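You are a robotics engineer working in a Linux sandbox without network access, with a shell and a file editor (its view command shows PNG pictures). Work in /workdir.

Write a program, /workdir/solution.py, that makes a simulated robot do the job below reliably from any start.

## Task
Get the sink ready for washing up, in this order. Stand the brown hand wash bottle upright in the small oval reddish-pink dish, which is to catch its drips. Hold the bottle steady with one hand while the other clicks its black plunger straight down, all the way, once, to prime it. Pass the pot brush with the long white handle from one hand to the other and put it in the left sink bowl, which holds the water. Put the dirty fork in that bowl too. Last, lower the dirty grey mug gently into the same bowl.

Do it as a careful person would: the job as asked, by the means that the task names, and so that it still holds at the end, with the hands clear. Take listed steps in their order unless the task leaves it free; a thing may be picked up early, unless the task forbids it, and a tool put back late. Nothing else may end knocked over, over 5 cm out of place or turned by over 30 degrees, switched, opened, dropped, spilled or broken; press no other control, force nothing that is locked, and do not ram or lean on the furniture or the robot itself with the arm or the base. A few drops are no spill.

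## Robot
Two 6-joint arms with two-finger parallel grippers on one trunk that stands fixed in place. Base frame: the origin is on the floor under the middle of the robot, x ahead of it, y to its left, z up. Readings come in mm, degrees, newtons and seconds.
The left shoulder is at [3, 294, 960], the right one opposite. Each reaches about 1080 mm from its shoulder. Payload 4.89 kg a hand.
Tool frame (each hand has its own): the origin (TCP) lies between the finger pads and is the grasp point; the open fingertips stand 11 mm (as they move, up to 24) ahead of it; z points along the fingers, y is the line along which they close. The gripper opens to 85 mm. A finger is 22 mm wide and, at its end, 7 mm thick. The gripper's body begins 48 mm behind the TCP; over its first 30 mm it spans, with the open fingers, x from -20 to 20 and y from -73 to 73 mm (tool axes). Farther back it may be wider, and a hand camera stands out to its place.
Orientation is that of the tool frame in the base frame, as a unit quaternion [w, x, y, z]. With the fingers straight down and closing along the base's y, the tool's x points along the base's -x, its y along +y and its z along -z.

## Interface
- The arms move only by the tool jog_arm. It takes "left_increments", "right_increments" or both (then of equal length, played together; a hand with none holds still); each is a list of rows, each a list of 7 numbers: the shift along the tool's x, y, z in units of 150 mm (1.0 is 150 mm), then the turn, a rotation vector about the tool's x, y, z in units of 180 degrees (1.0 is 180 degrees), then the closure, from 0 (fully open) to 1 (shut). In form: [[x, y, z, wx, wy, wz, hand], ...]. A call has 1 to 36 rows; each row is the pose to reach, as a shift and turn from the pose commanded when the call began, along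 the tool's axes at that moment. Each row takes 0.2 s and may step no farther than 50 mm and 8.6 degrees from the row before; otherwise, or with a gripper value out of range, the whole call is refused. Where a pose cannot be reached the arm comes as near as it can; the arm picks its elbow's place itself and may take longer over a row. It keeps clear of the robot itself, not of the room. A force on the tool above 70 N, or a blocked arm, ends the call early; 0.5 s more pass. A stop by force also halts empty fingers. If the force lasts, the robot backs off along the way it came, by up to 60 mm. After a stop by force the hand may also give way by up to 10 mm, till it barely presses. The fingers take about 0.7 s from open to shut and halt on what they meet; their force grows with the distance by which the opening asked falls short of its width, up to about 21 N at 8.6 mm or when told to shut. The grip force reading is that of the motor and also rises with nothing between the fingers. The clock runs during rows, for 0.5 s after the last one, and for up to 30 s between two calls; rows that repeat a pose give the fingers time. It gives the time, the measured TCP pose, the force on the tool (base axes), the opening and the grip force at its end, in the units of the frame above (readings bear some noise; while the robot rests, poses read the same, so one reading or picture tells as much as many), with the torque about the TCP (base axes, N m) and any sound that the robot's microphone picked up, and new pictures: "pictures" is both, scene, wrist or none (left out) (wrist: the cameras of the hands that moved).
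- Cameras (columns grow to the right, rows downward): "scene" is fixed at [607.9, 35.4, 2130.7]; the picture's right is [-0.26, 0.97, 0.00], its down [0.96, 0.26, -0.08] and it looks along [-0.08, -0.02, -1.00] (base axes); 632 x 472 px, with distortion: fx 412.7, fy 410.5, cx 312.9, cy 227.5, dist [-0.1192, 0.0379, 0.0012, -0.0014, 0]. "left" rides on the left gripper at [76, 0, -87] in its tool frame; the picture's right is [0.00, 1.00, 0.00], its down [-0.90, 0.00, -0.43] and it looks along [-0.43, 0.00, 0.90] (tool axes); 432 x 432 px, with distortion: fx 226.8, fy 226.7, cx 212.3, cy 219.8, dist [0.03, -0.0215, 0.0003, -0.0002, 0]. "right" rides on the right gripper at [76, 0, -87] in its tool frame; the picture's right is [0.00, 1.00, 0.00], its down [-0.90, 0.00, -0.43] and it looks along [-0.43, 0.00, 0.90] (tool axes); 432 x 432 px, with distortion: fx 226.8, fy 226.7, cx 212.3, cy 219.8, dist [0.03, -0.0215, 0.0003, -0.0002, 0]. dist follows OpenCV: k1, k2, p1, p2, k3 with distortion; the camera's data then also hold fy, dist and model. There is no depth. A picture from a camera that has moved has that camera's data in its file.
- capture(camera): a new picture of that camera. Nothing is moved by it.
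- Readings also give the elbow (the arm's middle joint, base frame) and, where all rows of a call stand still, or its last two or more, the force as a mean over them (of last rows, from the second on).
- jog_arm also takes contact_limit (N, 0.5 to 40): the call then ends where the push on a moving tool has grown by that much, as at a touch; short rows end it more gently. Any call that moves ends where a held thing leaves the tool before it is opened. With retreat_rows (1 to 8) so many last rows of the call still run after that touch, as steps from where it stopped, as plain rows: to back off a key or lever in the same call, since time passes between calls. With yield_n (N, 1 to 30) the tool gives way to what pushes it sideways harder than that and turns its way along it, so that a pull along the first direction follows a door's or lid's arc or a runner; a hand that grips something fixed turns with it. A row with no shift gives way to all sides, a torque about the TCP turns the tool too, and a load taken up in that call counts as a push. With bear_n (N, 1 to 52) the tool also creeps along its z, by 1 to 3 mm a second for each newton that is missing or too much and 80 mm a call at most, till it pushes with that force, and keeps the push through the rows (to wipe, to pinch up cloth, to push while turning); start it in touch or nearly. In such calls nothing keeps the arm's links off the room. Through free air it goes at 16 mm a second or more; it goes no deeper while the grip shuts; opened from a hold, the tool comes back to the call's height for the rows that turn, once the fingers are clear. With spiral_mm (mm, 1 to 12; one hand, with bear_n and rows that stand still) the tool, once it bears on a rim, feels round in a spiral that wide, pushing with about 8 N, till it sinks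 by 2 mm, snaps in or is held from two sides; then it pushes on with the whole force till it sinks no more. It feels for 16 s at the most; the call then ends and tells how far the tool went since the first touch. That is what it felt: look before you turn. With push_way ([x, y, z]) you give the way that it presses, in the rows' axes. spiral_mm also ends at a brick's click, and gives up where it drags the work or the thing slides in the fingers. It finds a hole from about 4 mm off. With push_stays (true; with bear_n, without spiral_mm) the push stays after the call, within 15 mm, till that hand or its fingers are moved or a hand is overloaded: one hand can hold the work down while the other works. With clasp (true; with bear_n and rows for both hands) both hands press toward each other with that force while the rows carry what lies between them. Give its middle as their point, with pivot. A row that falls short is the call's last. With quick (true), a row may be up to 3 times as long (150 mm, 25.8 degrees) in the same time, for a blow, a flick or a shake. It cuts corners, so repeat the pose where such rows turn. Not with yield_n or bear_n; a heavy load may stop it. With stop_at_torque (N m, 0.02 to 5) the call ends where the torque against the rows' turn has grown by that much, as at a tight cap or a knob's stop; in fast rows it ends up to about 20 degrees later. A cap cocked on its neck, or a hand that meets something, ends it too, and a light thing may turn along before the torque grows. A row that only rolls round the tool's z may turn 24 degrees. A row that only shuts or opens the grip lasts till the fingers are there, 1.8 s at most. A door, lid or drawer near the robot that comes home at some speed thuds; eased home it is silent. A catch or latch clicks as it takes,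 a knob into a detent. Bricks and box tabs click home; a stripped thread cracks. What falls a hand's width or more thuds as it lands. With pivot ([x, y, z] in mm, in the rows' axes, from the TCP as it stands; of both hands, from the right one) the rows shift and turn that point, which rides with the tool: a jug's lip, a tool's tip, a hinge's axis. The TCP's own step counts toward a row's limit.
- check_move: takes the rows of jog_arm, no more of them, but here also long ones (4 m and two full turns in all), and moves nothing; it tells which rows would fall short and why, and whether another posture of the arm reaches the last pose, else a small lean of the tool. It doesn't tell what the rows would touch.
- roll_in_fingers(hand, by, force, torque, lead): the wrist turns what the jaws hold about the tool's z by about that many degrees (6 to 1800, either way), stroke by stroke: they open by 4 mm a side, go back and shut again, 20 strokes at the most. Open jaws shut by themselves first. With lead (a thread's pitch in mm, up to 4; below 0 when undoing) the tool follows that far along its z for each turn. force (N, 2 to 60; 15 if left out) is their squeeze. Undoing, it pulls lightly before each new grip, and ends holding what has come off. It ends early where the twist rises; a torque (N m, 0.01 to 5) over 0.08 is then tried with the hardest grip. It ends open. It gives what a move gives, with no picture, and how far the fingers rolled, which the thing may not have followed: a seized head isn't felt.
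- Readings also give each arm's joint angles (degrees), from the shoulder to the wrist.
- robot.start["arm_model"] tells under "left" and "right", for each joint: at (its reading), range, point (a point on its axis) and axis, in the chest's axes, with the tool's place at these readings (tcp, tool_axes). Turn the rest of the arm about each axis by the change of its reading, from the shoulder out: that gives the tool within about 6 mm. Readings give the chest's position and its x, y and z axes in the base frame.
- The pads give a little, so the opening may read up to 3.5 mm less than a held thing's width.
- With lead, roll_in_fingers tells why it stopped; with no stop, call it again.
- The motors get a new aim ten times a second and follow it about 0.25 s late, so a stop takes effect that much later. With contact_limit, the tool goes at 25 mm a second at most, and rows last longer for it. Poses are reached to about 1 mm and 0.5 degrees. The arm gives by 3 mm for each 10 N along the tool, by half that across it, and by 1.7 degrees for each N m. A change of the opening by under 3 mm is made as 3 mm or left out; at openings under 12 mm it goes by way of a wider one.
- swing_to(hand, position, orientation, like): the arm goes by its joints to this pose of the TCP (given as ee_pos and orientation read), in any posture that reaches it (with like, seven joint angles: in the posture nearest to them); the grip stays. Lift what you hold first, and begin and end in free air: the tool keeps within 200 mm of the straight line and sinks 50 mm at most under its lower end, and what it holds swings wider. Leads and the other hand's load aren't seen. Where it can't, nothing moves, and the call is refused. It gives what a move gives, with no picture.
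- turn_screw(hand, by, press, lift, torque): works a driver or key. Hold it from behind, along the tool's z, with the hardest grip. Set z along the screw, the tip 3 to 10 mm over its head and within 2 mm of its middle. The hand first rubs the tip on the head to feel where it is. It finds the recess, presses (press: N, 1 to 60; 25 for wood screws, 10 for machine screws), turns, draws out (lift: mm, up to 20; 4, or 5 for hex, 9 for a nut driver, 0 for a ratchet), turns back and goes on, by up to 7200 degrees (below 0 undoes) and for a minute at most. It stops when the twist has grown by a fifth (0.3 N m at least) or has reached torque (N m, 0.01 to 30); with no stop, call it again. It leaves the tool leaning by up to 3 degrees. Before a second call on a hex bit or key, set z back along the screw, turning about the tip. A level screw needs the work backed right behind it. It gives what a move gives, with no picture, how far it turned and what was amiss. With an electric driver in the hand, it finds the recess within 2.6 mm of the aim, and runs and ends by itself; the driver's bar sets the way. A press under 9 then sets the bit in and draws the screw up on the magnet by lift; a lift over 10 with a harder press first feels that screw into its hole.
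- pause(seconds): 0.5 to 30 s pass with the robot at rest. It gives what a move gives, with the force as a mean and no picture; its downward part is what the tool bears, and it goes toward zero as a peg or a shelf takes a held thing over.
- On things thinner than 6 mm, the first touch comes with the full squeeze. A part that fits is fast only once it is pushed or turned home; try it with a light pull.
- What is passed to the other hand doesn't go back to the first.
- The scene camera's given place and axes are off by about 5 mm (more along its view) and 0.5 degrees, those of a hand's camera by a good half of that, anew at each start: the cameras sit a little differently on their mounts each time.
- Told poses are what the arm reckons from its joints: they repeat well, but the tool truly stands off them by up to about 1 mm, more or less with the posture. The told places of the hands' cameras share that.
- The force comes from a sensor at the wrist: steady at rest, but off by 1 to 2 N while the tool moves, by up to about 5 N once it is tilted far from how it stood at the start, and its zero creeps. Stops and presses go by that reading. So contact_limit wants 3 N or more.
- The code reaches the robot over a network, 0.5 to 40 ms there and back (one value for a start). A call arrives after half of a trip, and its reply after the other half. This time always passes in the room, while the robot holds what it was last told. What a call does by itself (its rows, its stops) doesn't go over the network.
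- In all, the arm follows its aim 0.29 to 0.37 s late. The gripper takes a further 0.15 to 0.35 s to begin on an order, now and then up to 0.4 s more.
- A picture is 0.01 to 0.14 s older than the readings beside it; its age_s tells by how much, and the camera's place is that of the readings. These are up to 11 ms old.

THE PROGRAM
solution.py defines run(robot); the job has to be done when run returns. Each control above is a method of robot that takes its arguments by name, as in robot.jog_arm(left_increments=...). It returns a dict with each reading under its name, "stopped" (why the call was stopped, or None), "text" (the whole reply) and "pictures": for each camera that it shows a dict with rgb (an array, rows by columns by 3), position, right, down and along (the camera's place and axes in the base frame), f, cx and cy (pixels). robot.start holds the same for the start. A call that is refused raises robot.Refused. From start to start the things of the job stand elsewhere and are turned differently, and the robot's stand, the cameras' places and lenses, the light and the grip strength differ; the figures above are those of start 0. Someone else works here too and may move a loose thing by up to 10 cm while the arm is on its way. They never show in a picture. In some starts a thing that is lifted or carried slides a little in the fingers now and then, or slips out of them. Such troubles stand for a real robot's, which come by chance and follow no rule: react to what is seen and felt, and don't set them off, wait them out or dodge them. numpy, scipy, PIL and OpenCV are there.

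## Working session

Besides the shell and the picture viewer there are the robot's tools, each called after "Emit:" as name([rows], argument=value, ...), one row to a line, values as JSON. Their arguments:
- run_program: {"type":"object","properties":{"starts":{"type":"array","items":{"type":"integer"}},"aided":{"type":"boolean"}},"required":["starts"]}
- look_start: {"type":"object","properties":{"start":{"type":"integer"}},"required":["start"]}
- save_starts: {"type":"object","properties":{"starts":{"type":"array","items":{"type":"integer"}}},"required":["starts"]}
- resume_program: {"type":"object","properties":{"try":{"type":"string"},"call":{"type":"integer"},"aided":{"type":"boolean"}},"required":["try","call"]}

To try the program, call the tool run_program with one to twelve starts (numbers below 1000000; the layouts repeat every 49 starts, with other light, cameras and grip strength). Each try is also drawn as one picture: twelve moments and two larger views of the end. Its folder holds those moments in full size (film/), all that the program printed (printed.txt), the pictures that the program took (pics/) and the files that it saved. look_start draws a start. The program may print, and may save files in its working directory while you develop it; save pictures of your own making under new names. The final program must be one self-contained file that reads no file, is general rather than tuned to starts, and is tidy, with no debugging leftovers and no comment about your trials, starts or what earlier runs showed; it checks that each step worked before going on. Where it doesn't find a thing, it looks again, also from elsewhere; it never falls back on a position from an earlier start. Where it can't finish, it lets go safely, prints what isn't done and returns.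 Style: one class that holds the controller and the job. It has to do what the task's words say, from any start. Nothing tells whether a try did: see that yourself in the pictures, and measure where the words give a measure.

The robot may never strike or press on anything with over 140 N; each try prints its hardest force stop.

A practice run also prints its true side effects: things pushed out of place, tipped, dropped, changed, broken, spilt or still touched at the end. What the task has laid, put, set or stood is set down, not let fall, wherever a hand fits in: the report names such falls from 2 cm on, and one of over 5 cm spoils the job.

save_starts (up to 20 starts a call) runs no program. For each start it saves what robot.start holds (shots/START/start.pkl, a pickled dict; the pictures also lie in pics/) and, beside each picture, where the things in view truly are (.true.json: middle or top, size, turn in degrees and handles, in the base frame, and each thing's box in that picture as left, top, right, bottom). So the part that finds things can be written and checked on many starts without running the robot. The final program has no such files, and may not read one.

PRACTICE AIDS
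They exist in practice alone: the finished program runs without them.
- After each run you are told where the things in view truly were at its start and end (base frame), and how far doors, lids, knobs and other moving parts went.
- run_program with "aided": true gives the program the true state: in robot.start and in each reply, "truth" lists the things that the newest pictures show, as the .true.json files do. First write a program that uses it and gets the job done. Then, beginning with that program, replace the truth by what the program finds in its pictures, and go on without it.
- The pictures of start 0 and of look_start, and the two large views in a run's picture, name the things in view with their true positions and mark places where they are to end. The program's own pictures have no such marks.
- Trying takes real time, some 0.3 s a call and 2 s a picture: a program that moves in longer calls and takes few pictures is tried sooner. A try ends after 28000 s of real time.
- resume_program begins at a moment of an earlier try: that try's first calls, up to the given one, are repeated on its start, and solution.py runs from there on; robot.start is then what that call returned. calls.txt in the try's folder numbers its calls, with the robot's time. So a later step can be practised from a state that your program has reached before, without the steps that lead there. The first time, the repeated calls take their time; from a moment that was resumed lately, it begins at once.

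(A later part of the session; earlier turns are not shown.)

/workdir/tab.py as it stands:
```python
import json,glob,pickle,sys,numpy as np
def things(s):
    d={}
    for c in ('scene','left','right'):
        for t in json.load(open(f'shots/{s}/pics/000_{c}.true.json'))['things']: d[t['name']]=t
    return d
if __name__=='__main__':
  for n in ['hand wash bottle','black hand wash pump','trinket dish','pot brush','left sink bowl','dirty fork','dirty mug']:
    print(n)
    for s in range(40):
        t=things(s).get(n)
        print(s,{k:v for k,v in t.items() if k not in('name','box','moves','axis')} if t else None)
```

```bash
cd /workdir && ls && wc -l src/*.py dev.py mock.py && cat src/1_head.py
```

```text
base0.py
build.sh
dev.py
e1.py
e2.py
e3.py
e4.py
fix.py
geo.py
kin.py
lm.py
mock.py
mont.py
pics
runs
shapes.py
shots
solution.py
src
start0
t1.py
t10.py
t11.py
t12.py
t13.py
t2.py
t3.py
t4.py
t5.py
t6.py
t7.py
t8.py
t9.py
tab.py
tab2.py
tk.py
v
vc.py
ve.py
vl.py
vs.py
vt.py
  335 src/1_head.py
  294 src/2_vision.py
  553 src/3_job.py
  120 dev.py
   66 mock.py
 1368 total
"""Get the sink ready for washing up.

The hand wash bottle is stood in the dish and primed, the pot brush is passed
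from hand to hand into the left bowl, and the fork and the mug follow it.

Lengths are in mm and angles in degrees; a pose is a 4 x 4 matrix in the base
frame. The sink frame lies on the floor under the middle of the left bowl, with
x toward the wall and y to the left. It is found anew in the first pictures.
"""
import cv2
import numpy as np
from scipy.spatial.transform import Rotation

HANDS = ("left", "right")
OTHER = {"left": "right", "right": "left"}
SIDE = {"left": 1.0, "right": -1.0}
OPEN = 85.0


# ---------------------------------------------------------------- geometry

def shift(x, y, z):
    """Translations; the arguments may be arrays."""
    offset = np.stack(np.broadcast_arrays(x, y, z), -1)
    pose = np.zeros(offset.shape[:-1] + (4, 4)) + np.eye(4)
    pose[..., :3, 3] = offset
    return pose


def turn(axis, degrees):
    """Rotations about "x", "y" or "z"; the angle may be an array."""
    angle = np.radians(degrees)
    i, j = {"x": (1, 2), "y": (2, 0), "z": (0, 1)}[axis]
    pose = np.zeros(np.shape(angle) + (4, 4)) + np.eye(4)
    pose[..., i, i] = pose[..., j, j] = np.cos(angle)
    pose[..., j, i] = np.sin(angle)
    pose[..., i, j] = -np.sin(angle)
    return pose


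def pointing(heading, dip, roll=0.0):
    """Tool orientations: fingers toward `heading`, `dip` under the level."""
    return turn("z", heading) @ turn("y", np.add(dip, 90.0)) @ turn("z", roll)


def apply(pose, points):
    """Points (..., n, 3) carried by poses (..., 4, 4)."""
    return points @ np.swapaxes(pose[..., :3, :3], -1, -2) + pose[..., None, :3, 3]


def place_of(pose):
    return pose[..., :3, 3]


def heading_of(pose):
    return np.degrees(np.arctan2(pose[..., 1, 0], pose[..., 0, 0]))


def tilt_of(pose):
    return np.degrees(np.arccos(np.clip(pose[..., 2, 2], -1, 1)))


def length(vectors):
    return np.sqrt(np.sum(np.square(vectors), -1))


def wrap(angle, period=360.0):
    return (angle + period / 2) % period - period / 2


def apart(a, b):
    """Distance and angle between poses."""
    trace = np.sum(a[..., :3, :3] * b[..., :3, :3], (-1, -2))
    return length(place_of(a) - place_of(b)), np.degrees(np.arccos(np.clip((trace - 1) / 2, -1, 1)))


def blend(a, b, shares):
    """Poses on the straight way from a to b."""
    shares = np.asarray(shares, float)[:, None]
    twist = Rotation.from_matrix(a[:3, :3].T @ b[:3, :3]).as_rotvec()
    poses = shift(*(place_of(a) + shares * (place_of(b) - place_of(a))).T)
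    poses[:, :3, :3] = a[:3, :3] @ Rotation.from_rotvec(shares * twist).as_matrix()
    return poses


def paced(poses, pace):
    """A fine chain of poses thinned to rows of at most `pace` mm that start and end softly."""
    distance, angle = apart(poses[:-1], poses[1:])
    done = np.r_[0, np.cumsum(np.maximum(distance / pace, angle / min(7.0, 2 + pace / 6)))]
    count = int(np.ceil(done[-1])) + (2 if pace > 15 else 1)
    speed = np.minimum(np.minimum(np.arange(count) + 1, count - np.arange(count)) / 3, 1) if pace > 15 else np.ones(count)
    marks = np.interp(np.cumsum(speed) / speed.sum() * done[-1], done, np.arange(len(poses)))
    below = np.minimum(marks.astype(int), len(poses) - 2)
    return np.concatenate([blend(poses[i], poses[i + 1], [mark - i]) for i, mark in zip(below, marks)])


def connect(start, goal, clear, draw):
    """Corners of a clear way between two states, by random trees grown from both ends, or None."""
    def advance(a, b):
        states = np.linspace(a, b, int(length(b - a) / 14) + 2)[1:]
        blocked = np.flatnonzero(~clear(states))
        return (b, True) if not len(blocked) else (states[blocked[0] - 2] if blocked[0] > 2 else None, False)

    def grow(tree, target):
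        branch = min(tree, key=lambda chain: length(chain[-1] - target))
        state, arrived = advance(branch[-1], target)
        if state is not None:
            tree.append(branch + [state])
        return state, arrived

    if advance(start, goal)[1]:
        return [start, goal]
    trees = [[start]], [[goal]]
    for count in range(400):
        state, _ = grow(trees[count % 2], draw(count))
        if state is not None and grow(trees[1 - count % 2], state)[1]:
            break
    else:
        return None
    way = trees[0][-1] + trees[1][-1][-2::-1]
    for share in (0.5, 0.3, 0.7, 0.5, 0.25, 0.5):
        dense = [p for a, b in zip(way, way[1:]) for p in (a, a + share * (b - a))] + [goal]
        way, i = [start], 0
        while i < len(dense) - 1:
            i = next(j for j in range(len(dense) - 1, i, -1) if j == i + 1 or advance(dense[i], dense[j])[1])
            way.append(dense[i])
    return way


def cheapest(cost, further_cost, batch=1):
    """Index and total of the best choice; `further_cost` of indices is only asked for while it can matter."""
    best, total = None, np.inf
    order = np.argsort(cost)
    for part in np.split(order, np.arange(batch, len(order), batch)):
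        if cost[part[0]] >= total:
            break
        totals = cost[part] + further_cost(part)
        if totals.min() < total:
            best, total = part[np.argmin(totals)], totals.min()
    return best, total


def grid(*values):
    """All combinations of the values, as flat arrays."""
    return [v.ravel().astype(float) for v in np.meshgrid(*values, indexing="ij")]


def beads(start, end, radius, count):
    """Spheres (x, y, z, radius) strung along a line."""
    return np.c_[np.linspace(start, end, count), np.full(count, radius)]


def ring(rx, ry, z, count):
    angle = np.arange(count) * 2 * np.pi / count
    return np.c_[rx * np.cos(angle), ry * np.sin(angle), np.full(count, float(z))]


def box_distance(points, boxes):
    """Signed distance to the nearest of the boxes (x0, x1, y0, y1, z0, z1)."""
    nearest = np.full(points.shape[:-1], np.inf, np.float32)
    x, y, z = np.moveaxis(points, -1, 0)
    for x0, x1, y0, y1, z0, z1 in boxes:
        dx, dy, dz = np.maximum(x0 - x, x - x1), np.maximum(y0 - y, y - y1), np.maximum(z0 - z, z - z1)
        outside = np.sqrt(np.maximum(dx, 0) ** 2 + np.maximum(dy, 0) ** 2 + np.maximum(dz, 0) ** 2)
        nearest = np.minimum(nearest, outside + np.minimum(np.maximum(np.maximum(dx, dy), dz), 0))
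    return nearest


def sphere_distance(points, spheres):
    """Distance from points (..., n, 3) to the nearest of the spheres (..., m, 4)."""
    centres = spheres[..., :3]
    square = (np.sum(points ** 2, -1)[..., None] + np.sum(centres ** 2, -1)[..., None, :]
              - 2 * points @ np.swapaxes(centres, -1, -2))
    return np.min(np.sqrt(np.maximum(square, 0)) - spheres[..., None, :, 3], -1)


def carried(pose, spheres):
    """Spheres (n, 4) carried by poses (..., 4, 4)."""
    centres = apply(pose, spheres[:, :3])
    return np.concatenate([centres, np.broadcast_to(spheres[:, 3:], centres.shape[:-1] + (1,))], -1)


# --------------------------------------------------------------- the robot

ARM_ROOT = np.array([60.0, 420.0, 960.0])  # of the left arm; the right one is its mirror image
UPPER_ARM, FOREARM, WRIST_LINK, TOOL_LENGTH = 425.0, 392.0, 100.0, 242.0
SHOULDER_OUT, ELBOW_OUT, WRIST_OUT = 138.0, 7.0, 134.0
JOINT_LOW = np.array([-150.0, -75.0, 8.0, -60.0, 16.0, -170.0])
JOINT_HIGH = np.array([150.0, 100.0, 158.0, 266.0, 164.0, 170.0])
JOINT_LEVER = np.array([9.0, 9.0, 7.0, 3.5, 3.5, 1.2])  # mm that a degree of each joint is worth
STAND = [(-220, 170, -540, 540, 0, 800), (-130, -55, -40, 40, 700, 1500), (-150, 50, -130, 130, 1430, 1640)]
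CAMERA_MOUNT = shift(76.0, 0.0, -87.0) @ turn("y", -25.5) @ turn("z", 90.0)


def arm_frames(hand, joints):
    """Tool poses and spheres round the links for joint angles (..., 6)."""
    q = np.radians(joints)[..., None]
    mirror = np.array([1.0, SIDE[hand], 1.0])
    east, north, up = np.eye(3)
    ahead = np.cos(q[..., 0, :]) * east - np.sin(q[..., 0, :]) * north
    aside = np.sin(q[..., 0, :]) * east + np.cos(q[..., 0, :]) * north

    def leaning(angle):
        return np.sin(angle) * ahead + np.cos(angle) * up

    upper, fore = leaning(q[..., 1, :]), leaning(q[..., 1, :] + q[..., 2, :])
    pitch = q[..., 1, :] + q[..., 2, :] - q[..., 3, :]
    link = leaning(pitch + np.pi / 2)
    z = leaning(pitch + np.pi) * np.sin(q[..., 4, :]) - aside * np.cos(q[..., 4, :])
    x = np.cross(z, link) * np.sin(q[..., 5, :]) - link * np.cos(q[..., 5, :])
    shoulder = ARM_ROOT - SHOULDER_OUT * aside
    elbow = ARM_ROOT - ELBOW_OUT * aside + UPPER_ARM * upper
    wrist1 = elbow + FOREARM * fore
    wrist2 = wrist1 - (WRIST_OUT - ELBOW_OUT) * aside
    wrist3 = wrist2 + WRIST_LINK * link
    balls = [(shoulder + d * aside, 61) for d in (-18, 50, 130)]
    balls += [(shoulder + d * upper, 56) for d in (70, 140, 210, 280, 350)]
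    balls += [(elbow - d * aside, 66) for d in (0, 70, 140)]
    balls += [(elbow + d * fore, 48) for d in (75, 135, 195, 255, 315)]
    balls += [(wrist1 - d * aside, 60) for d in (-3, 42, 85)]
    balls += [(wrist2 + d * link, 56) for d in (-6, 50)]
    balls += [(wrist3 - 8 * z, 52), (wrist3 + 42 * z, 46), (wrist3 + 82 * z, 43)]
    centres = np.stack([centre for centre, _ in balls], -2) * mirror
    radii = np.broadcast_to(np.array([[r] for _, r in balls], float), centres.shape[:-1] + (1,))
    tool = shift(*np.moveaxis((wrist3 + TOOL_LENGTH * z) * mirror, -1, 0))
    tool[..., :3, :3] = np.stack([x * mirror, np.cross(z * mirror, x * mirror), z * mirror], -1)
    return tool, np.concatenate([centres, radii], -1)


def arm_joints(hand, tool):
    """Joint angles, elbow up and wrist unflipped, for tool poses; NaN where out of reach."""
    mirror = np.array([1.0, SIDE[hand], 1.0])
    x, z = tool[..., :3, 0] * mirror, tool[..., :3, 2] * mirror
    wrist = place_of(tool) * mirror - TOOL_LENGTH * z - ARM_ROOT
    with np.errstate(invalid="ignore"):
        swing = np.arctan2(wrist[..., 1], wrist[..., 0]) + np.arcsin(WRIST_OUT / length(wrist[..., :2]))
        ahead = np.stack([np.cos(swing), np.sin(swing), 0 * swing], -1)
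        bend = np.arccos(np.clip(z[..., 0] * ahead[..., 1] - z[..., 1] * ahead[..., 0], -1, 1))
        pitch = np.arctan2(np.sum(z * ahead, -1), z[..., 2])
        link = np.sin(pitch)[..., None] * [0.0, 0.0, 1.0] - np.cos(pitch)[..., None] * ahead
        out = np.sum((wrist - WRIST_LINK * link) * ahead, -1)
        high = wrist[..., 2] - WRIST_LINK * link[..., 2]
        elbow = np.arccos((out ** 2 + high ** 2 - UPPER_ARM ** 2 - FOREARM ** 2) / (2 * UPPER_ARM * FOREARM))
    lean = np.arctan2(out, high) - np.arctan2(FOREARM * np.sin(elbow), UPPER_ARM + FOREARM * np.cos(elbow))
    roll = np.arctan2(np.sum(x * np.cross(z, link), -1), -np.sum(x * link, -1))
    joints = np.degrees(np.stack([-swing, lean, elbow, lean + elbow + np.pi - pitch, bend, roll], -1))
    joints[..., 3] = wrap(joints[..., 3] - 103) + 103
    return joints


def posture_slack(joints):
    """Degrees to the nearest joint limit or singular posture; below 0 if beyond one."""
    lean, fore = np.radians(joints[..., 1]), np.radians(joints[..., 1] + joints[..., 2])
    reach = (UPPER_ARM * np.sin(lean) + FOREARM * np.sin(fore)
             + WRIST_LINK * np.cos(fore - np.radians(joints[..., 3])))
    slack = np.minimum(np.min(np.minimum(joints - JOINT_LOW, JOINT_HIGH - joints), -1), (reach - 90) / 4)
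    return np.nan_to_num(slack, nan=-99.0)


def fingertip(opening):
    """How far the fingertips stand ahead of the TCP."""
    return np.sqrt(57.0 ** 2 - (opening / 2 - 5.2) ** 2) - 32.6


def gripper_spheres(opening):
    """Spheres round the gripper and its camera, in the tool frame; the eight at the fingertips come first."""
    half, tip = opening / 2, fingertip(opening)
    knuckle = np.interp(opening, [0, 42, 85], [56, 61, 68]), np.interp(opening, [0, 42, 85], [-68, -77, -91])
    quarter = np.vstack([[(7, half + 4, tip - 4, 4.5), (5, half + 7, tip - 14, 7.5), (5, half + 7, tip - 27, 7.5),
                          (8, half + 10, tip - 46, 11)],
                         beads((6, half + 24, tip - 54), (6, knuckle[0] - 2, knuckle[1]), 11, 4)])
    fingers = (quarter[:, None] * [(1, 1, 1, 1), (1, -1, 1, 1), (-1, 1, 1, 1), (-1, -1, 1, 1)]).reshape(-1, 4)
    body = [(0, 16, -70, 23), (0, -16, -70, 23), (0, 28, -90, 23), (0, -28, -90, 23), (0, 0, -122, 41),
            (82, 0, -101, 23), (55, 0, -114, 14), (-44, 0, -96, 18), (-44, 0, -116, 18)]
    return np.vstack([fingers, body])


# ------------------------------------------------ the kitchen (sink frame)

COUNTER, DECK, WATER, BOWL_FLOOR, COUNTER_EDGE, WALL = 910.0, 913.0, 800.0, 750.0, -328.0, 315.0
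BOWLS = {"left": (-12.0, 0.0, 190.0, 190.0), "right": (-12.0, -390.0, 190.0, 177.0)}  # middle, half size
DRAIN = np.array([5.0, 22.0, 755.0])  # the plug of the left bowl
FURNITURE = [
    (WALL, 900, -3000, 3000, 0, 2600), (-2000, 900, 1330, 3000, 0, 2600),  # walls
    (-500, -320, -1250, -560, 0, 880),                                 # dishwasher door
    (-152, 290, 250, 595, 900, 1046), (55, 290, 252, 605, 900, 1110),  # dish rack
    (72, 304, 222, 578, 1120, 1138), (80, 296, 234, 566, 1100, 1120),  # baking pan
    (268, WALL, -325, -48, 900, 1182),                                 # cutting board
    (225, WALL, -620, -330, 900, 1085), (110, WALL, -900, -610, 900, 1180),  # sponges and brushes
    (-330, -10, -1150, -765, 900, 1235),                               # jug and cups
]
FITTINGS = np.vstack([
    beads((240, -187, 930), (240, -187, 1020), 30, 4), beads((240, -187, 1050), (238, -190, 1350), 20, 11),
    beads((230, -230, 990), (218, -256, 1078), 20, 4), beads((215, -203, 1153), (29, -329, 1154), 18, 9),
    beads((226, -200, 1385), (185, -236, 1445), 22, 3), beads((160, -258, 1463), (118, -293, 1463), 22, 3),
    beads((92, -315, 1445), (52, -349, 1385), 22, 3), beads((42, -358, 1350), (40, -358, 1052), 23, 12),  # tap
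    beads((272, 61, 935), (272, 61, 1025), 28, 4), beads((257, 92, 935), (257, 92, 1025), 28, 4),
    [(264, 76, 1050, 24), (263, 75, 1075, 16), (243, 65, 1080, 10)],  # the other soap bottle
])


def bowl_inset(points, bowl):
    """How far points lie inside the walls of a bowl, seen from above."""
    x, y, half_x, half_y = BOWLS[bowl]
    dx, dy = np.abs(points[..., 0] - x) - half_x + 65, np.abs(points[..., 1] - y) - half_y + 65
    return 65 - np.hypot(np.maximum(dx, 0), np.maximum(dy, 0)) - np.minimum(np.maximum(dx, dy), 0)


def kitchen_distance(points):
    """Signed distance to the counter, the sink and what stands round it."""
    x, y, z = np.moveaxis(points, -1, 0)
    top = np.where((x > -247) & (y > -610) & (y < 237), DECK, COUNTER)
    inset = np.maximum(bowl_inset(points, "left"), bowl_inset(points, "right")) - 0.04 * np.maximum(DECK - z, 0)
    free, above, deep = np.maximum(inset, COUNTER_EDGE - x), z - top, z - BOWL_FLOOR
    gap = np.hypot(np.maximum(free, 0), np.maximum(above, 0)) + np.minimum(np.maximum(free, above), 0)
    fillet = 28 - np.hypot(np.maximum(28 - inset, 0), np.maximum(28 - deep, 0))
    in_bowl = (inset > 0) & (above < 0)
    gap = np.where(in_bowl, np.minimum(gap, np.where(inset < 28, np.where(deep < 28, fillet, gap), deep)), gap)
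    return np.minimum(np.minimum(gap, box_distance(points, FURNITURE)), sphere_distance(points, FITTINGS))


# --------------------------------------------------------------- the things
# Upright things have their origin under their middle. The bottle's nozzle points along -y,
# the mug's handle, the fork's prongs and the brush's head along x.

COLLAR, PUMP_TOP, PUMP_STROKE, DISH_FLOOR, MUG_HEIGHT, MUG_WALL = 172.0, 218.0, 12.0, 4.0, 95.0, 37.0
BULK = {
    "bottle": np.vstack([beads((0, 0, 28), (0, 0, 128), 31, 5), beads((0, 0, 165), (0, 0, 207), 15, 3),
                         [(0, -26, 210, 10)]]),
    "dish": np.c_[np.vstack([ring(44, 30, 10, 10), [(0, 0, 8)]]), np.full(11, 12.0)],
    "brush": np.vstack([beads((-100, 0, 0), (50, 0, 0), 11, 9), beads((84, -13, 4), (84, 13, 4), 22, 2)]),
    "fork": np.vstack([beads((-90, 0, 8), (20, 0, 8), 8, 8), beads((42, 0, 13), (88, 0, 13), 13, 3)]),
    "mug": np.vstack([np.c_[ring(24, 24, z, 6), np.full(6, 18.0)] for z in (17, 47, 79)]
                     + [beads((56, 0, 35), (56, 0, 72), 15, 2)]),
}
```

```bash
cd /workdir && cat src/2_vision.py
```

```text
# ------------------------------------------------------------------ vision
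# A thing is known by its outline, a table of short pieces. A piece is a bit of an edge, or one flank
# of a cone, whose place then depends on the view. Its cues weigh what the picture shows there: an edge
# of the same direction, and how much lighter, redder and yellower the inside is than the outside. A fifth
# number is what these must earn to speak for the pose. A sum above zero says that the thing is there.

PIECE = np.dtype([("centre", "f4", 3), ("axis", "f4", 3), ("facing", "f4", 3), ("cues", "f4", 5), ("corner", "f4", 2),
                  ("radius", "f4"), ("taper", "f4"), ("side", "f4"), ("probe", "f4")])
BLURS = 0.8 * 2.0 ** np.arange(5)  # px
SEARCH_STEPS = {"bottle": (8, 45, 360), "dish": (8, 30, 180), "brush": (7, 8, 360), "fork": (6, 6, 360),
                "mug": (7, 20, 360)}  # mm, degrees, and the turn after which the thing looks the same


def pieces(count, **fields):
    table = np.zeros(count, PIECE)
    for field, value in {"side": 1, "probe": 3, **fields}.items():
        table[field] = value
    return table


def edge(corners, spacing, **fields):
    """Pieces along a line of corners that has the inside on its left, seen from above."""
    corners = np.array(corners, float)
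    done = np.r_[0, np.cumsum(length(np.diff(corners, axis=0)))]
    marks = np.linspace(0, done[-1], 2 * max(round(done[-1] / spacing), 1) + 1)[1::2]
    behind, ahead = (np.stack([np.interp(marks + d, done, c) for c in corners.T], -1) for d in (-0.5, 0.5))
    return pieces(len(marks), centre=(behind + ahead) / 2, axis=(ahead - behind) / length(ahead - behind)[:, None],
                  **fields)


def hoop(x, y, z, half_x, half_y, spacing, corner=None, near_half=False, **fields):
    """Pieces round a level ellipse or, with a corner radius, a rounded rectangle."""
    unit = ring(1, 1, 0, 72) @ turn("z", 2.5)[:3, :3].T
    size = np.array([half_x, half_y, 0.0])
    points = unit * size if corner is None else unit * corner + np.sign(unit) * (size - corner)
    table = edge(np.vstack([points, points[:1]]) + [x, y, z], spacing, **fields)
    if near_half:
        table["facing"] = np.cross(table["axis"], [0, 0, 1])
    return table


def cone(start, end, radii, count, **fields):
    """Pieces along both flanks of a cone."""
    share, side = grid((np.arange(count) + 0.5) / count, (1, -1))
    span = np.subtract(end, start)
    return pieces(2 * count, centre=start + share[:, None] * span, axis=span / length(span), side=side,
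                  radius=np.interp(share, (0, 1), radii), taper=(radii[0] - radii[1]) / length(span), **fields)


def dish_outline():
    return hoop(0, 0, 18, 54, 40, 9, cues=(55, 0, 50, 0, 45), probe=5)


def bottle_outline():
    return np.concatenate([
        hoop(0, 0, 2, 23.5, 19.5, 12, corner=12, near_half=True, cues=(25, 0, 10, 10, 18)),
        cone((0, 0, 6), (0, 0, 131), (12, 12), 11, corner=(12.5, 8.5), cues=(25, 0, 18, 10, 25), probe=5),
        cone((0, 0, 131), (0, 0, 143), (14.5, 9.5), 2, corner=(10, 7), cues=(38, 0, 20, 10, 30), probe=4),
        cone((0, 0, 143), (0, 0, 155), (16, 8), 2, corner=(2, 2), cues=(38, 0, 20, 10, 30), probe=4),
        hoop(0, 0, 155, 12.5, 12.5, 8, near_half=True, cues=(60, 0, 0, 0, 28)),
        cone((0, 0, 156), (0, 0, 187), (12.5, 12.5), 4, cues=(75, -16, 0, 0, 25)),
        hoop(0, 0, 187, 12.5, 12.5, 10, cues=(50, 0, 0, 0, 17)),
        cone((0, 0, 190), (0, 0, 205), (3, 3), 2, cues=(90, -20, 0, 0, 32), probe=2.5),
        hoop(0, 0, 208, 12, 12, 9, near_half=True, cues=(40, 0, 0, 0, 10)),
        cone((0, 0, 208), (0, 0, PUMP_TOP), (12, 12), 1, cues=(120, -25, 0, 0, 50)),
        hoop(0, 0, PUMP_TOP, 12, 12, 9, cues=(45, 0, 0, 0, 12)),
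        cone((0, -14, 211.5), (0, -34, 210.5), (2.5, 2.5), 3, cues=(40, -10, 0, 0, 15), probe=2.5)])


def mug_outline():
    handle = [(42, 0, 85), (61, 0, 78), (74, 0, 56), (65, 0, 32), (42, 0, 23)]
    upper = {"cues": (50, 0, 0, -30, 20), "facing": (1, 0, 1), "probe": 4}
    lower = {"cues": (25, -10, 0, -15, 15), "facing": (1, 0, 0.4), "probe": 4}
    return np.concatenate([
        hoop(0, 0, MUG_HEIGHT, 39.5, 39.5, 11, cues=(55, 25, 0, 0, 33), probe=2),
        hoop(0, 0, MUG_HEIGHT, 35.5, 35.5, 11, cues=(35, -25, 10, 20, 21), probe=2),
        cone((0, 0, 5), (0, 0, 90), (39, 39), 5, cues=(35, 0, 0, 0, 20)),
        hoop(0, 0, 2, 38, 38, 14, near_half=True, cues=(20, 0, 0, 0, 12)),
        hoop(0, 0, 10, 34, 34, 16, cues=(15, -10, 0, 0, 9), probe=8),
        *(cone(*handle[i:i + 2], (6.5, 6.5), count, **part)
          for i, (count, part) in enumerate([(3, upper), (2, upper), (2, lower), (1, lower)]))])


def fork_outline(heights):
    """The outline of a fork whose tail, handle, neck, head and tips lie at the given heights."""
    along, half = np.array([-94, -70, -20, 15, 22, 38, 56]), np.array([5, 5, 3, 2, 3.5, 11, 12.5])
    height = np.interp(np.r_[along, 60, 98], (-94, -70, 15, 58, 98), heights)
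    rim = np.c_[along, half, height[:-2]]

    def sides(corners, spacing, cues, probe=2):
        return [edge(line, spacing, cues=cues, probe=probe) for line in (corners * (1, -1, 1), corners[::-1])]

    return np.concatenate([
        hoop(-92, 0, height[0], 5.5, 5.5, 4, cues=(130, 0, 20, 0, 62), probe=2)[2:7],
        *sides(rim[:3], 10, (30, -12, 25, 0, 30)), *sides(rim[2:5], 10, (45, 0, 45, 0, 42)),
        *sides(rim[:4] * (1, 0, 1) + (0, 3, 0), 20, (25, 0, 25, -10, 5), probe=4.5),
        *sides(rim[4:6], 5, (60, 0, 55, 0, 42)), *sides(rim[5:], 10, (40, -25, 50, 0, 55)),
        *(cone((60, 7 * y, height[-2]), (98, 6.3 * y, height[-1]), (1.3, 1.2), 3, cues=(30, 0, 10, 0, 19), probe=1.6)
          for y in (-1.5, -0.5, 0.5, 1.5))])


def brush_outline(bend):
    """The outline of a brush whose handle bows to the left by `bend`."""
    spine = np.c_[(-103, -70, -25, 15, 42, 58), bend * np.array([-0.3, 0, 1, 0.5, 0, -0.3]), np.zeros(6)]
    radii, fan = (7.5, 9, 6.5, 4, 6.5, 10), ring(1, 1, 0, 18)[np.arange(-4, 5)]
    cues = [(75, 0, 15, -12, 47)] * 2 + [(80, 0, 0, -12, 47)] * 2 + [(70, 0, 0, 45, 34)]
    return np.concatenate([
        hoop(-101, spine[0, 1], 0, 7, 7, 5, cues=(90, 15, 0, 0, 40))[2:7],
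        *(cone(*spine[i:i + 2], radii[i:i + 2], count, cues=cues[i]) for i, count in enumerate((3, 4, 4, 3, 2))),
        *(edge((62, 0, 0) + np.outer((20, 40), way), 10, cues=(55, 0, 0, 0, 18)) for way in fan),
        edge((69, 0, 0) + 32 * fan, 10, cues=(0, -50, -15, 15, 31), probe=15)])


OUTLINES = {"dish": [dish_outline()], "bottle": [bottle_outline()], "mug": [mug_outline()],
            "fork": [fork_outline((3, 8, 11, 3, 22)), fork_outline((3, 6, 12, 19, 2))],  # face up, face down
            "brush": [brush_outline(bend) for bend in (-3, 0, 3)]}


def prepare(picture, screens):
    """What matching needs of a picture; `screens` are spheres that hide what lies behind them."""
    lens = np.array([[picture["f"], 0, picture["cx"]], [0, picture.get("fy", picture["f"]), picture["cy"]], [0, 0, 1]])
    rgb = cv2.undistort(np.ascontiguousarray(picture["rgb"], np.float32), lens, np.array(picture.get("dist", [0.0] * 5)))
    light = np.log(rgb + 12)
    colour = light @ np.array([[1.6, 12, 5], [1.6, -12, 5], [1.6, 0, -10]], np.float32)
    directions, colours = [], []
    for level, blur in enumerate(BLURS):
        smooth = cv2.GaussianBlur(light, (0, 0), 0.6 * 1.5 ** level) - cv2.GaussianBlur(light, (0, 0), 3 * 1.5 ** level)
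        dx, dy = (cv2.Sobel(smooth, -1, *order, scale=1.5 ** level / 8) for order in ((1, 0), (0, 1)))
        tensor = np.stack([dx * dx - dy * dy, 2 * dx * dy, dx * dx + dy * dy], -2).mean(-1)
        tensor = cv2.GaussianBlur(tensor, (0, 0), 0.8 * blur)
        strongest = cv2.dilate(tensor[..., 2], np.ones((2 * round(2 * blur) + 1,) * 2, np.uint8))
        directions.append(tensor[..., :2] / np.sqrt((tensor[..., 2] + 1e-5) * (strongest + 1.5e-4))[..., None])
        colours.append(cv2.GaussianBlur(colour, (0, 0), 0.6 * blur))
    camera = shift(*picture["position"])
    camera[:3, :3] = Rotation.from_matrix(np.array([picture[a] for a in ("right", "down", "along")]).T).as_matrix()
    hidden = np.full(rgb.shape[:2], np.inf, np.float32)
    centres = apply(np.linalg.inv(camera), screens[:, :3])
    shell = np.vstack([ring(np.cos(a), np.cos(a), np.sin(a), 10) for a in np.linspace(-1.2, 1.2, 5)])
    for i in np.argsort(-centres[:, 2]):
        points = (centres[i] + screens[i, 3] * shell) @ lens.T
        if points[:, 2].min() > 5:
            cv2.fillConvexPoly(hidden, cv2.convexHull((points[:, :2] / points[:, 2:]).astype(np.int32)), centres[i, 2])
    hidden[[0, -1]] = hidden[:, [0, -1]] = 0
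    hidden = cv2.erode(hidden, np.ones((7, 7), np.uint8))
    return {"camera": camera, "lens": lens.astype(np.float32), "hidden": hidden,
            "directions": np.reshape(directions, (-1, 2)), "colours": np.reshape(colours, (-1, 3))}


def trace(outline, poses, view):
    """Pixel places, depths and outward directions of the pieces for each pose, and whether each faces the camera."""
    local = (np.linalg.inv(view["camera"]) @ poses).astype(np.float32)
    turns = np.moveaxis(local[:, :3, :3], 1, 0)
    centre = turns @ outline["centre"].T + local[:, :3, 3].T[..., None]
    axis = turns @ outline["axis"].T
    along = -np.sum(centre * axis, 0)
    toward = -centre - along * axis
    distance = np.sqrt(np.sum(toward ** 2, 0)) + 1e-3
    toward /= distance
    front = (outline["radius"] - outline["taper"] * along) / distance
    across = axis[[1, 2, 0]] * toward[[2, 0, 1]] - axis[[2, 0, 1]] * toward[[1, 2, 0]]
    radial = front * toward + outline["side"] * np.sqrt(np.maximum(1 - front ** 2, 0)) * across
    point = centre + outline["radius"] * radial
    if outline["corner"].any():
        for i in (0, 1):
            way = turns[..., i, None]
            point += way * outline["corner"][:, i] * np.tanh(3 * np.sum(radial * way, 0))
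    normal = radial[:2] + outline["taper"] * axis[:2]
    normal /= np.sqrt(np.sum(normal ** 2, 0)) + 1e-6
    shown = (np.abs(front) < 1) & (point[2] > 20) & (np.sum(centre * (turns @ outline["facing"].T), 0) <= 0)
    depth = np.maximum(point[2], 20)
    return point[:2] / depth * view["lens"].diagonal()[:2, None, None] + view["lens"][:2, 2, None, None], depth, normal, shown


def cues_at(outline, poses, view, blur):
    """The cues, from -1 to 1, of each piece in a picture blurred by so many mm; zero where it is out of sight."""
    pixel, depth, normal, shown = trace(outline, poses, view)
    height, width = view["hidden"].shape
    scale = view["lens"][0, 0] / depth
    level = np.clip(np.log2(blur * scale / BLURS[0]) + 0.5, 0, len(BLURS) - 1).astype(np.int32) * (height * width)

    def index(outward):
        column, row = (pixel + outward * normal + 0.5).astype(np.int32)
        return np.clip(row, 0, height - 1) * width + np.clip(column, 0, width - 1)

    middle, inner = index(0), index(-np.maximum(outline["probe"] * scale, 1))
    outer = index(np.maximum(np.maximum(outline["probe"], 2 * blur) * scale, 1))
    shown &= depth < np.minimum(view["hidden"].take(inner), view["hidden"].take(outer))
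    direction = view["directions"].take(middle + level, 0)
    along = direction[..., 0] * (normal[0] ** 2 - normal[1] ** 2) + direction[..., 1] * 2 * normal[0] * normal[1]
    step = np.tanh(view["colours"].take(inner + level, 0) - view["colours"].take(outer + level, 0))
    return np.dstack([along, step, np.full_like(along, -1)]) * shown[..., None]


def agreement(outlines, poses, views, blur):
    """For each pose, how much the pictures speak for the best of the outlines."""
    def total(outline, part):
        cues = sum(cues_at(outline, part, view, blur) for view in views)
        return cues.reshape(len(part), -1) @ outline["cues"].ravel() / 100

    parts = np.array_split(poses, len(poses) // 400 + 1)
    return np.concatenate([np.max([total(outline, part) for outline in outlines], 0) for part in parts])


def climb(score, states, spread, blur, random, samples=80):
    """The best state near any of the given ones and its score, by sampling ever closer in ever sharper pictures."""
    covariance = np.tile(np.diag(np.square(spread)), (len(states), 1, 1))
    for blur in np.geomspace(blur, 0.8, 12):
        steps = random.normal(size=(len(states), samples, len(spread))) @ np.swapaxes(np.linalg.cholesky(covariance), 1, 2)
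        values = score((states[:, None] + steps).reshape(-1, len(spread)), blur).reshape(len(states), samples)
        best = np.argsort(-values, 1)[:, :samples // 6]
        elite = np.take_along_axis(steps, best[..., None], 1)
        states = states + elite.mean(1)
        covariance = 0.35 * covariance + 0.65 * np.swapaxes(elite, 1, 2) @ elite / elite.shape[1]
        kept = np.argsort(-np.take_along_axis(values, best, 1).mean(1))[:max(len(states) * 3 // 4, 3)]
        states, covariance = states[kept], covariance[kept]
    values = score(states, blur)
    return states[np.argmax(values)], values.max()


def search(score, states, spacing, blur, random):
    """The best state and its score, climbed to from the highest peaks of a grid of states."""
    values, peaks = score(states, blur), []
    states = states[np.argsort(-values)[:3000]]
    while len(states) and len(peaks) < 24:
        peaks.append(states[0])
        states = states[np.any(np.abs(states - states[0]) > 2.5 * np.array(spacing), 1)]
    return climb(score, np.array(peaks), 0.8 * np.array(spacing), blur, random)


def surface_height(x, y):
    """The height of the bare counter, sink deck or bowl floor; NaN where nothing can lie."""
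    points = np.stack([x, y, np.full_like(x, DECK + 8)], -1)
    inset = np.maximum(bowl_inset(points, "left"), bowl_inset(points, "right"))
    height = np.where(inset > 0, BOWL_FLOOR, np.where((x > -247) & (y > -610) & (y < 237), DECK, COUNTER))
    return np.where((x > COUNTER_EDGE - 10) & (box_distance(points, FURNITURE) > 0), height, np.nan)


def lying(name, states, dish=None):
    """Poses in the sink frame of a thing at rest at (x, y, yaw); the bottle may stand in a dish at (x, y)."""
    x, y, yaw = states.T
    z = surface_height(x, y)
    if name == "brush":
        z = np.where(bowl_inset(states, "left") > 0, WATER, z + 14)
    if name == "bottle" and dish is not None:
        z = z + DISH_FLOOR * (length(states[:, :2] - dish[:2]) < 30)
    return shift(x, y, np.nan_to_num(z, nan=-1e5)) @ turn("z", yaw)


def locate(name, views, sink, middle, reach, random, last=None, dish=None):
    """The pose of a thing at rest within reach of a point of the sink frame, and how well it matches."""
    step, twist, period = SEARCH_STEPS[name]
    offsets = np.arange(-reach, reach + 1, step)
    x, y = grid(middle[0] + offsets, middle[1] + offsets)
    places = np.c_[x, y, 0 * x][np.hypot(x - middle[0], y - middle[1]) <= reach]
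    centres = sink @ lying(name, places, dish) @ shift(*MIDDLE[name])
    places = places[np.any([in_frame(place_of(centres), view) for view in views], 0)]
    if not len(places):
        return None, 0.0
    states = (places[:, None] + np.arange(0, period, twist)[:, None] * [0, 0, 1]).reshape(-1, 3)

    def score(states, blur):
        value = agreement(OUTLINES[name], sink @ lying(name, states, dish), views, blur)
        if last is not None:
            value += 1.0 * np.exp(-(length(states[:, :2] - place_of(last)[:2]) / 15) ** 2)
            value += 1.0 * np.exp(-(wrap(states[:, 2] - heading_of(last), period) / 15) ** 2)
        return value

    state, value = search(score, states, (step, step, twist), 0.55 * step, random)
    return sink @ lying(name, state[None], dish)[0], value


def in_frame(points, view):
    """Whether points lie in a picture or just outside it."""
    x, y, z = (apply(np.linalg.inv(view["camera"]), points) @ view["lens"].T).T
    height, width = view["hidden"].shape
    return (z > 20) & (np.abs(x / z / width - 0.5) < 0.6) & (np.abs(y / z / height - 0.5) < 0.6)


def mount_error(picture, tool, opening, random):
    """How far a hand's camera sits off its told place, in the tool frame, judged by the open finger pads."""
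    half, rubber, thick, tip, heel = 11.0, 1.0, 6.0, 10.0, -28.0
    face = [(-half, 0, heel + 8), (-half, 0, tip), (half, 0, tip)]
    flank = [(half, rubber, tip), (half, rubber, heel), (half, thick, heel), (half, thick, tip), (half, rubber, tip)]
    lines = np.array([*zip(face, face[1:]), *zip(flank, flank[1:])]) + (0, opening / 2, 0)
    outline = np.concatenate([edge(line * (1, side, 1), min(length(line[1] - line[0]) / 4, 4), cues=(30, 0, 0, 0, 0))
                              for line in lines for side in (1, -1)])
    views, offsets = [prepare(picture, np.zeros((0, 4)))], np.arange(-9, 9.1, 1.5)

    def score(states, blur):
        return agreement([outline], tool @ shift(*-states.T), views, blur / 2) - np.sum(states ** 2, 1) / 100

    return search(score, np.transpose(grid(offsets, offsets, offsets)), (1.5, 1.5, 1.5), 2.0, random)
```

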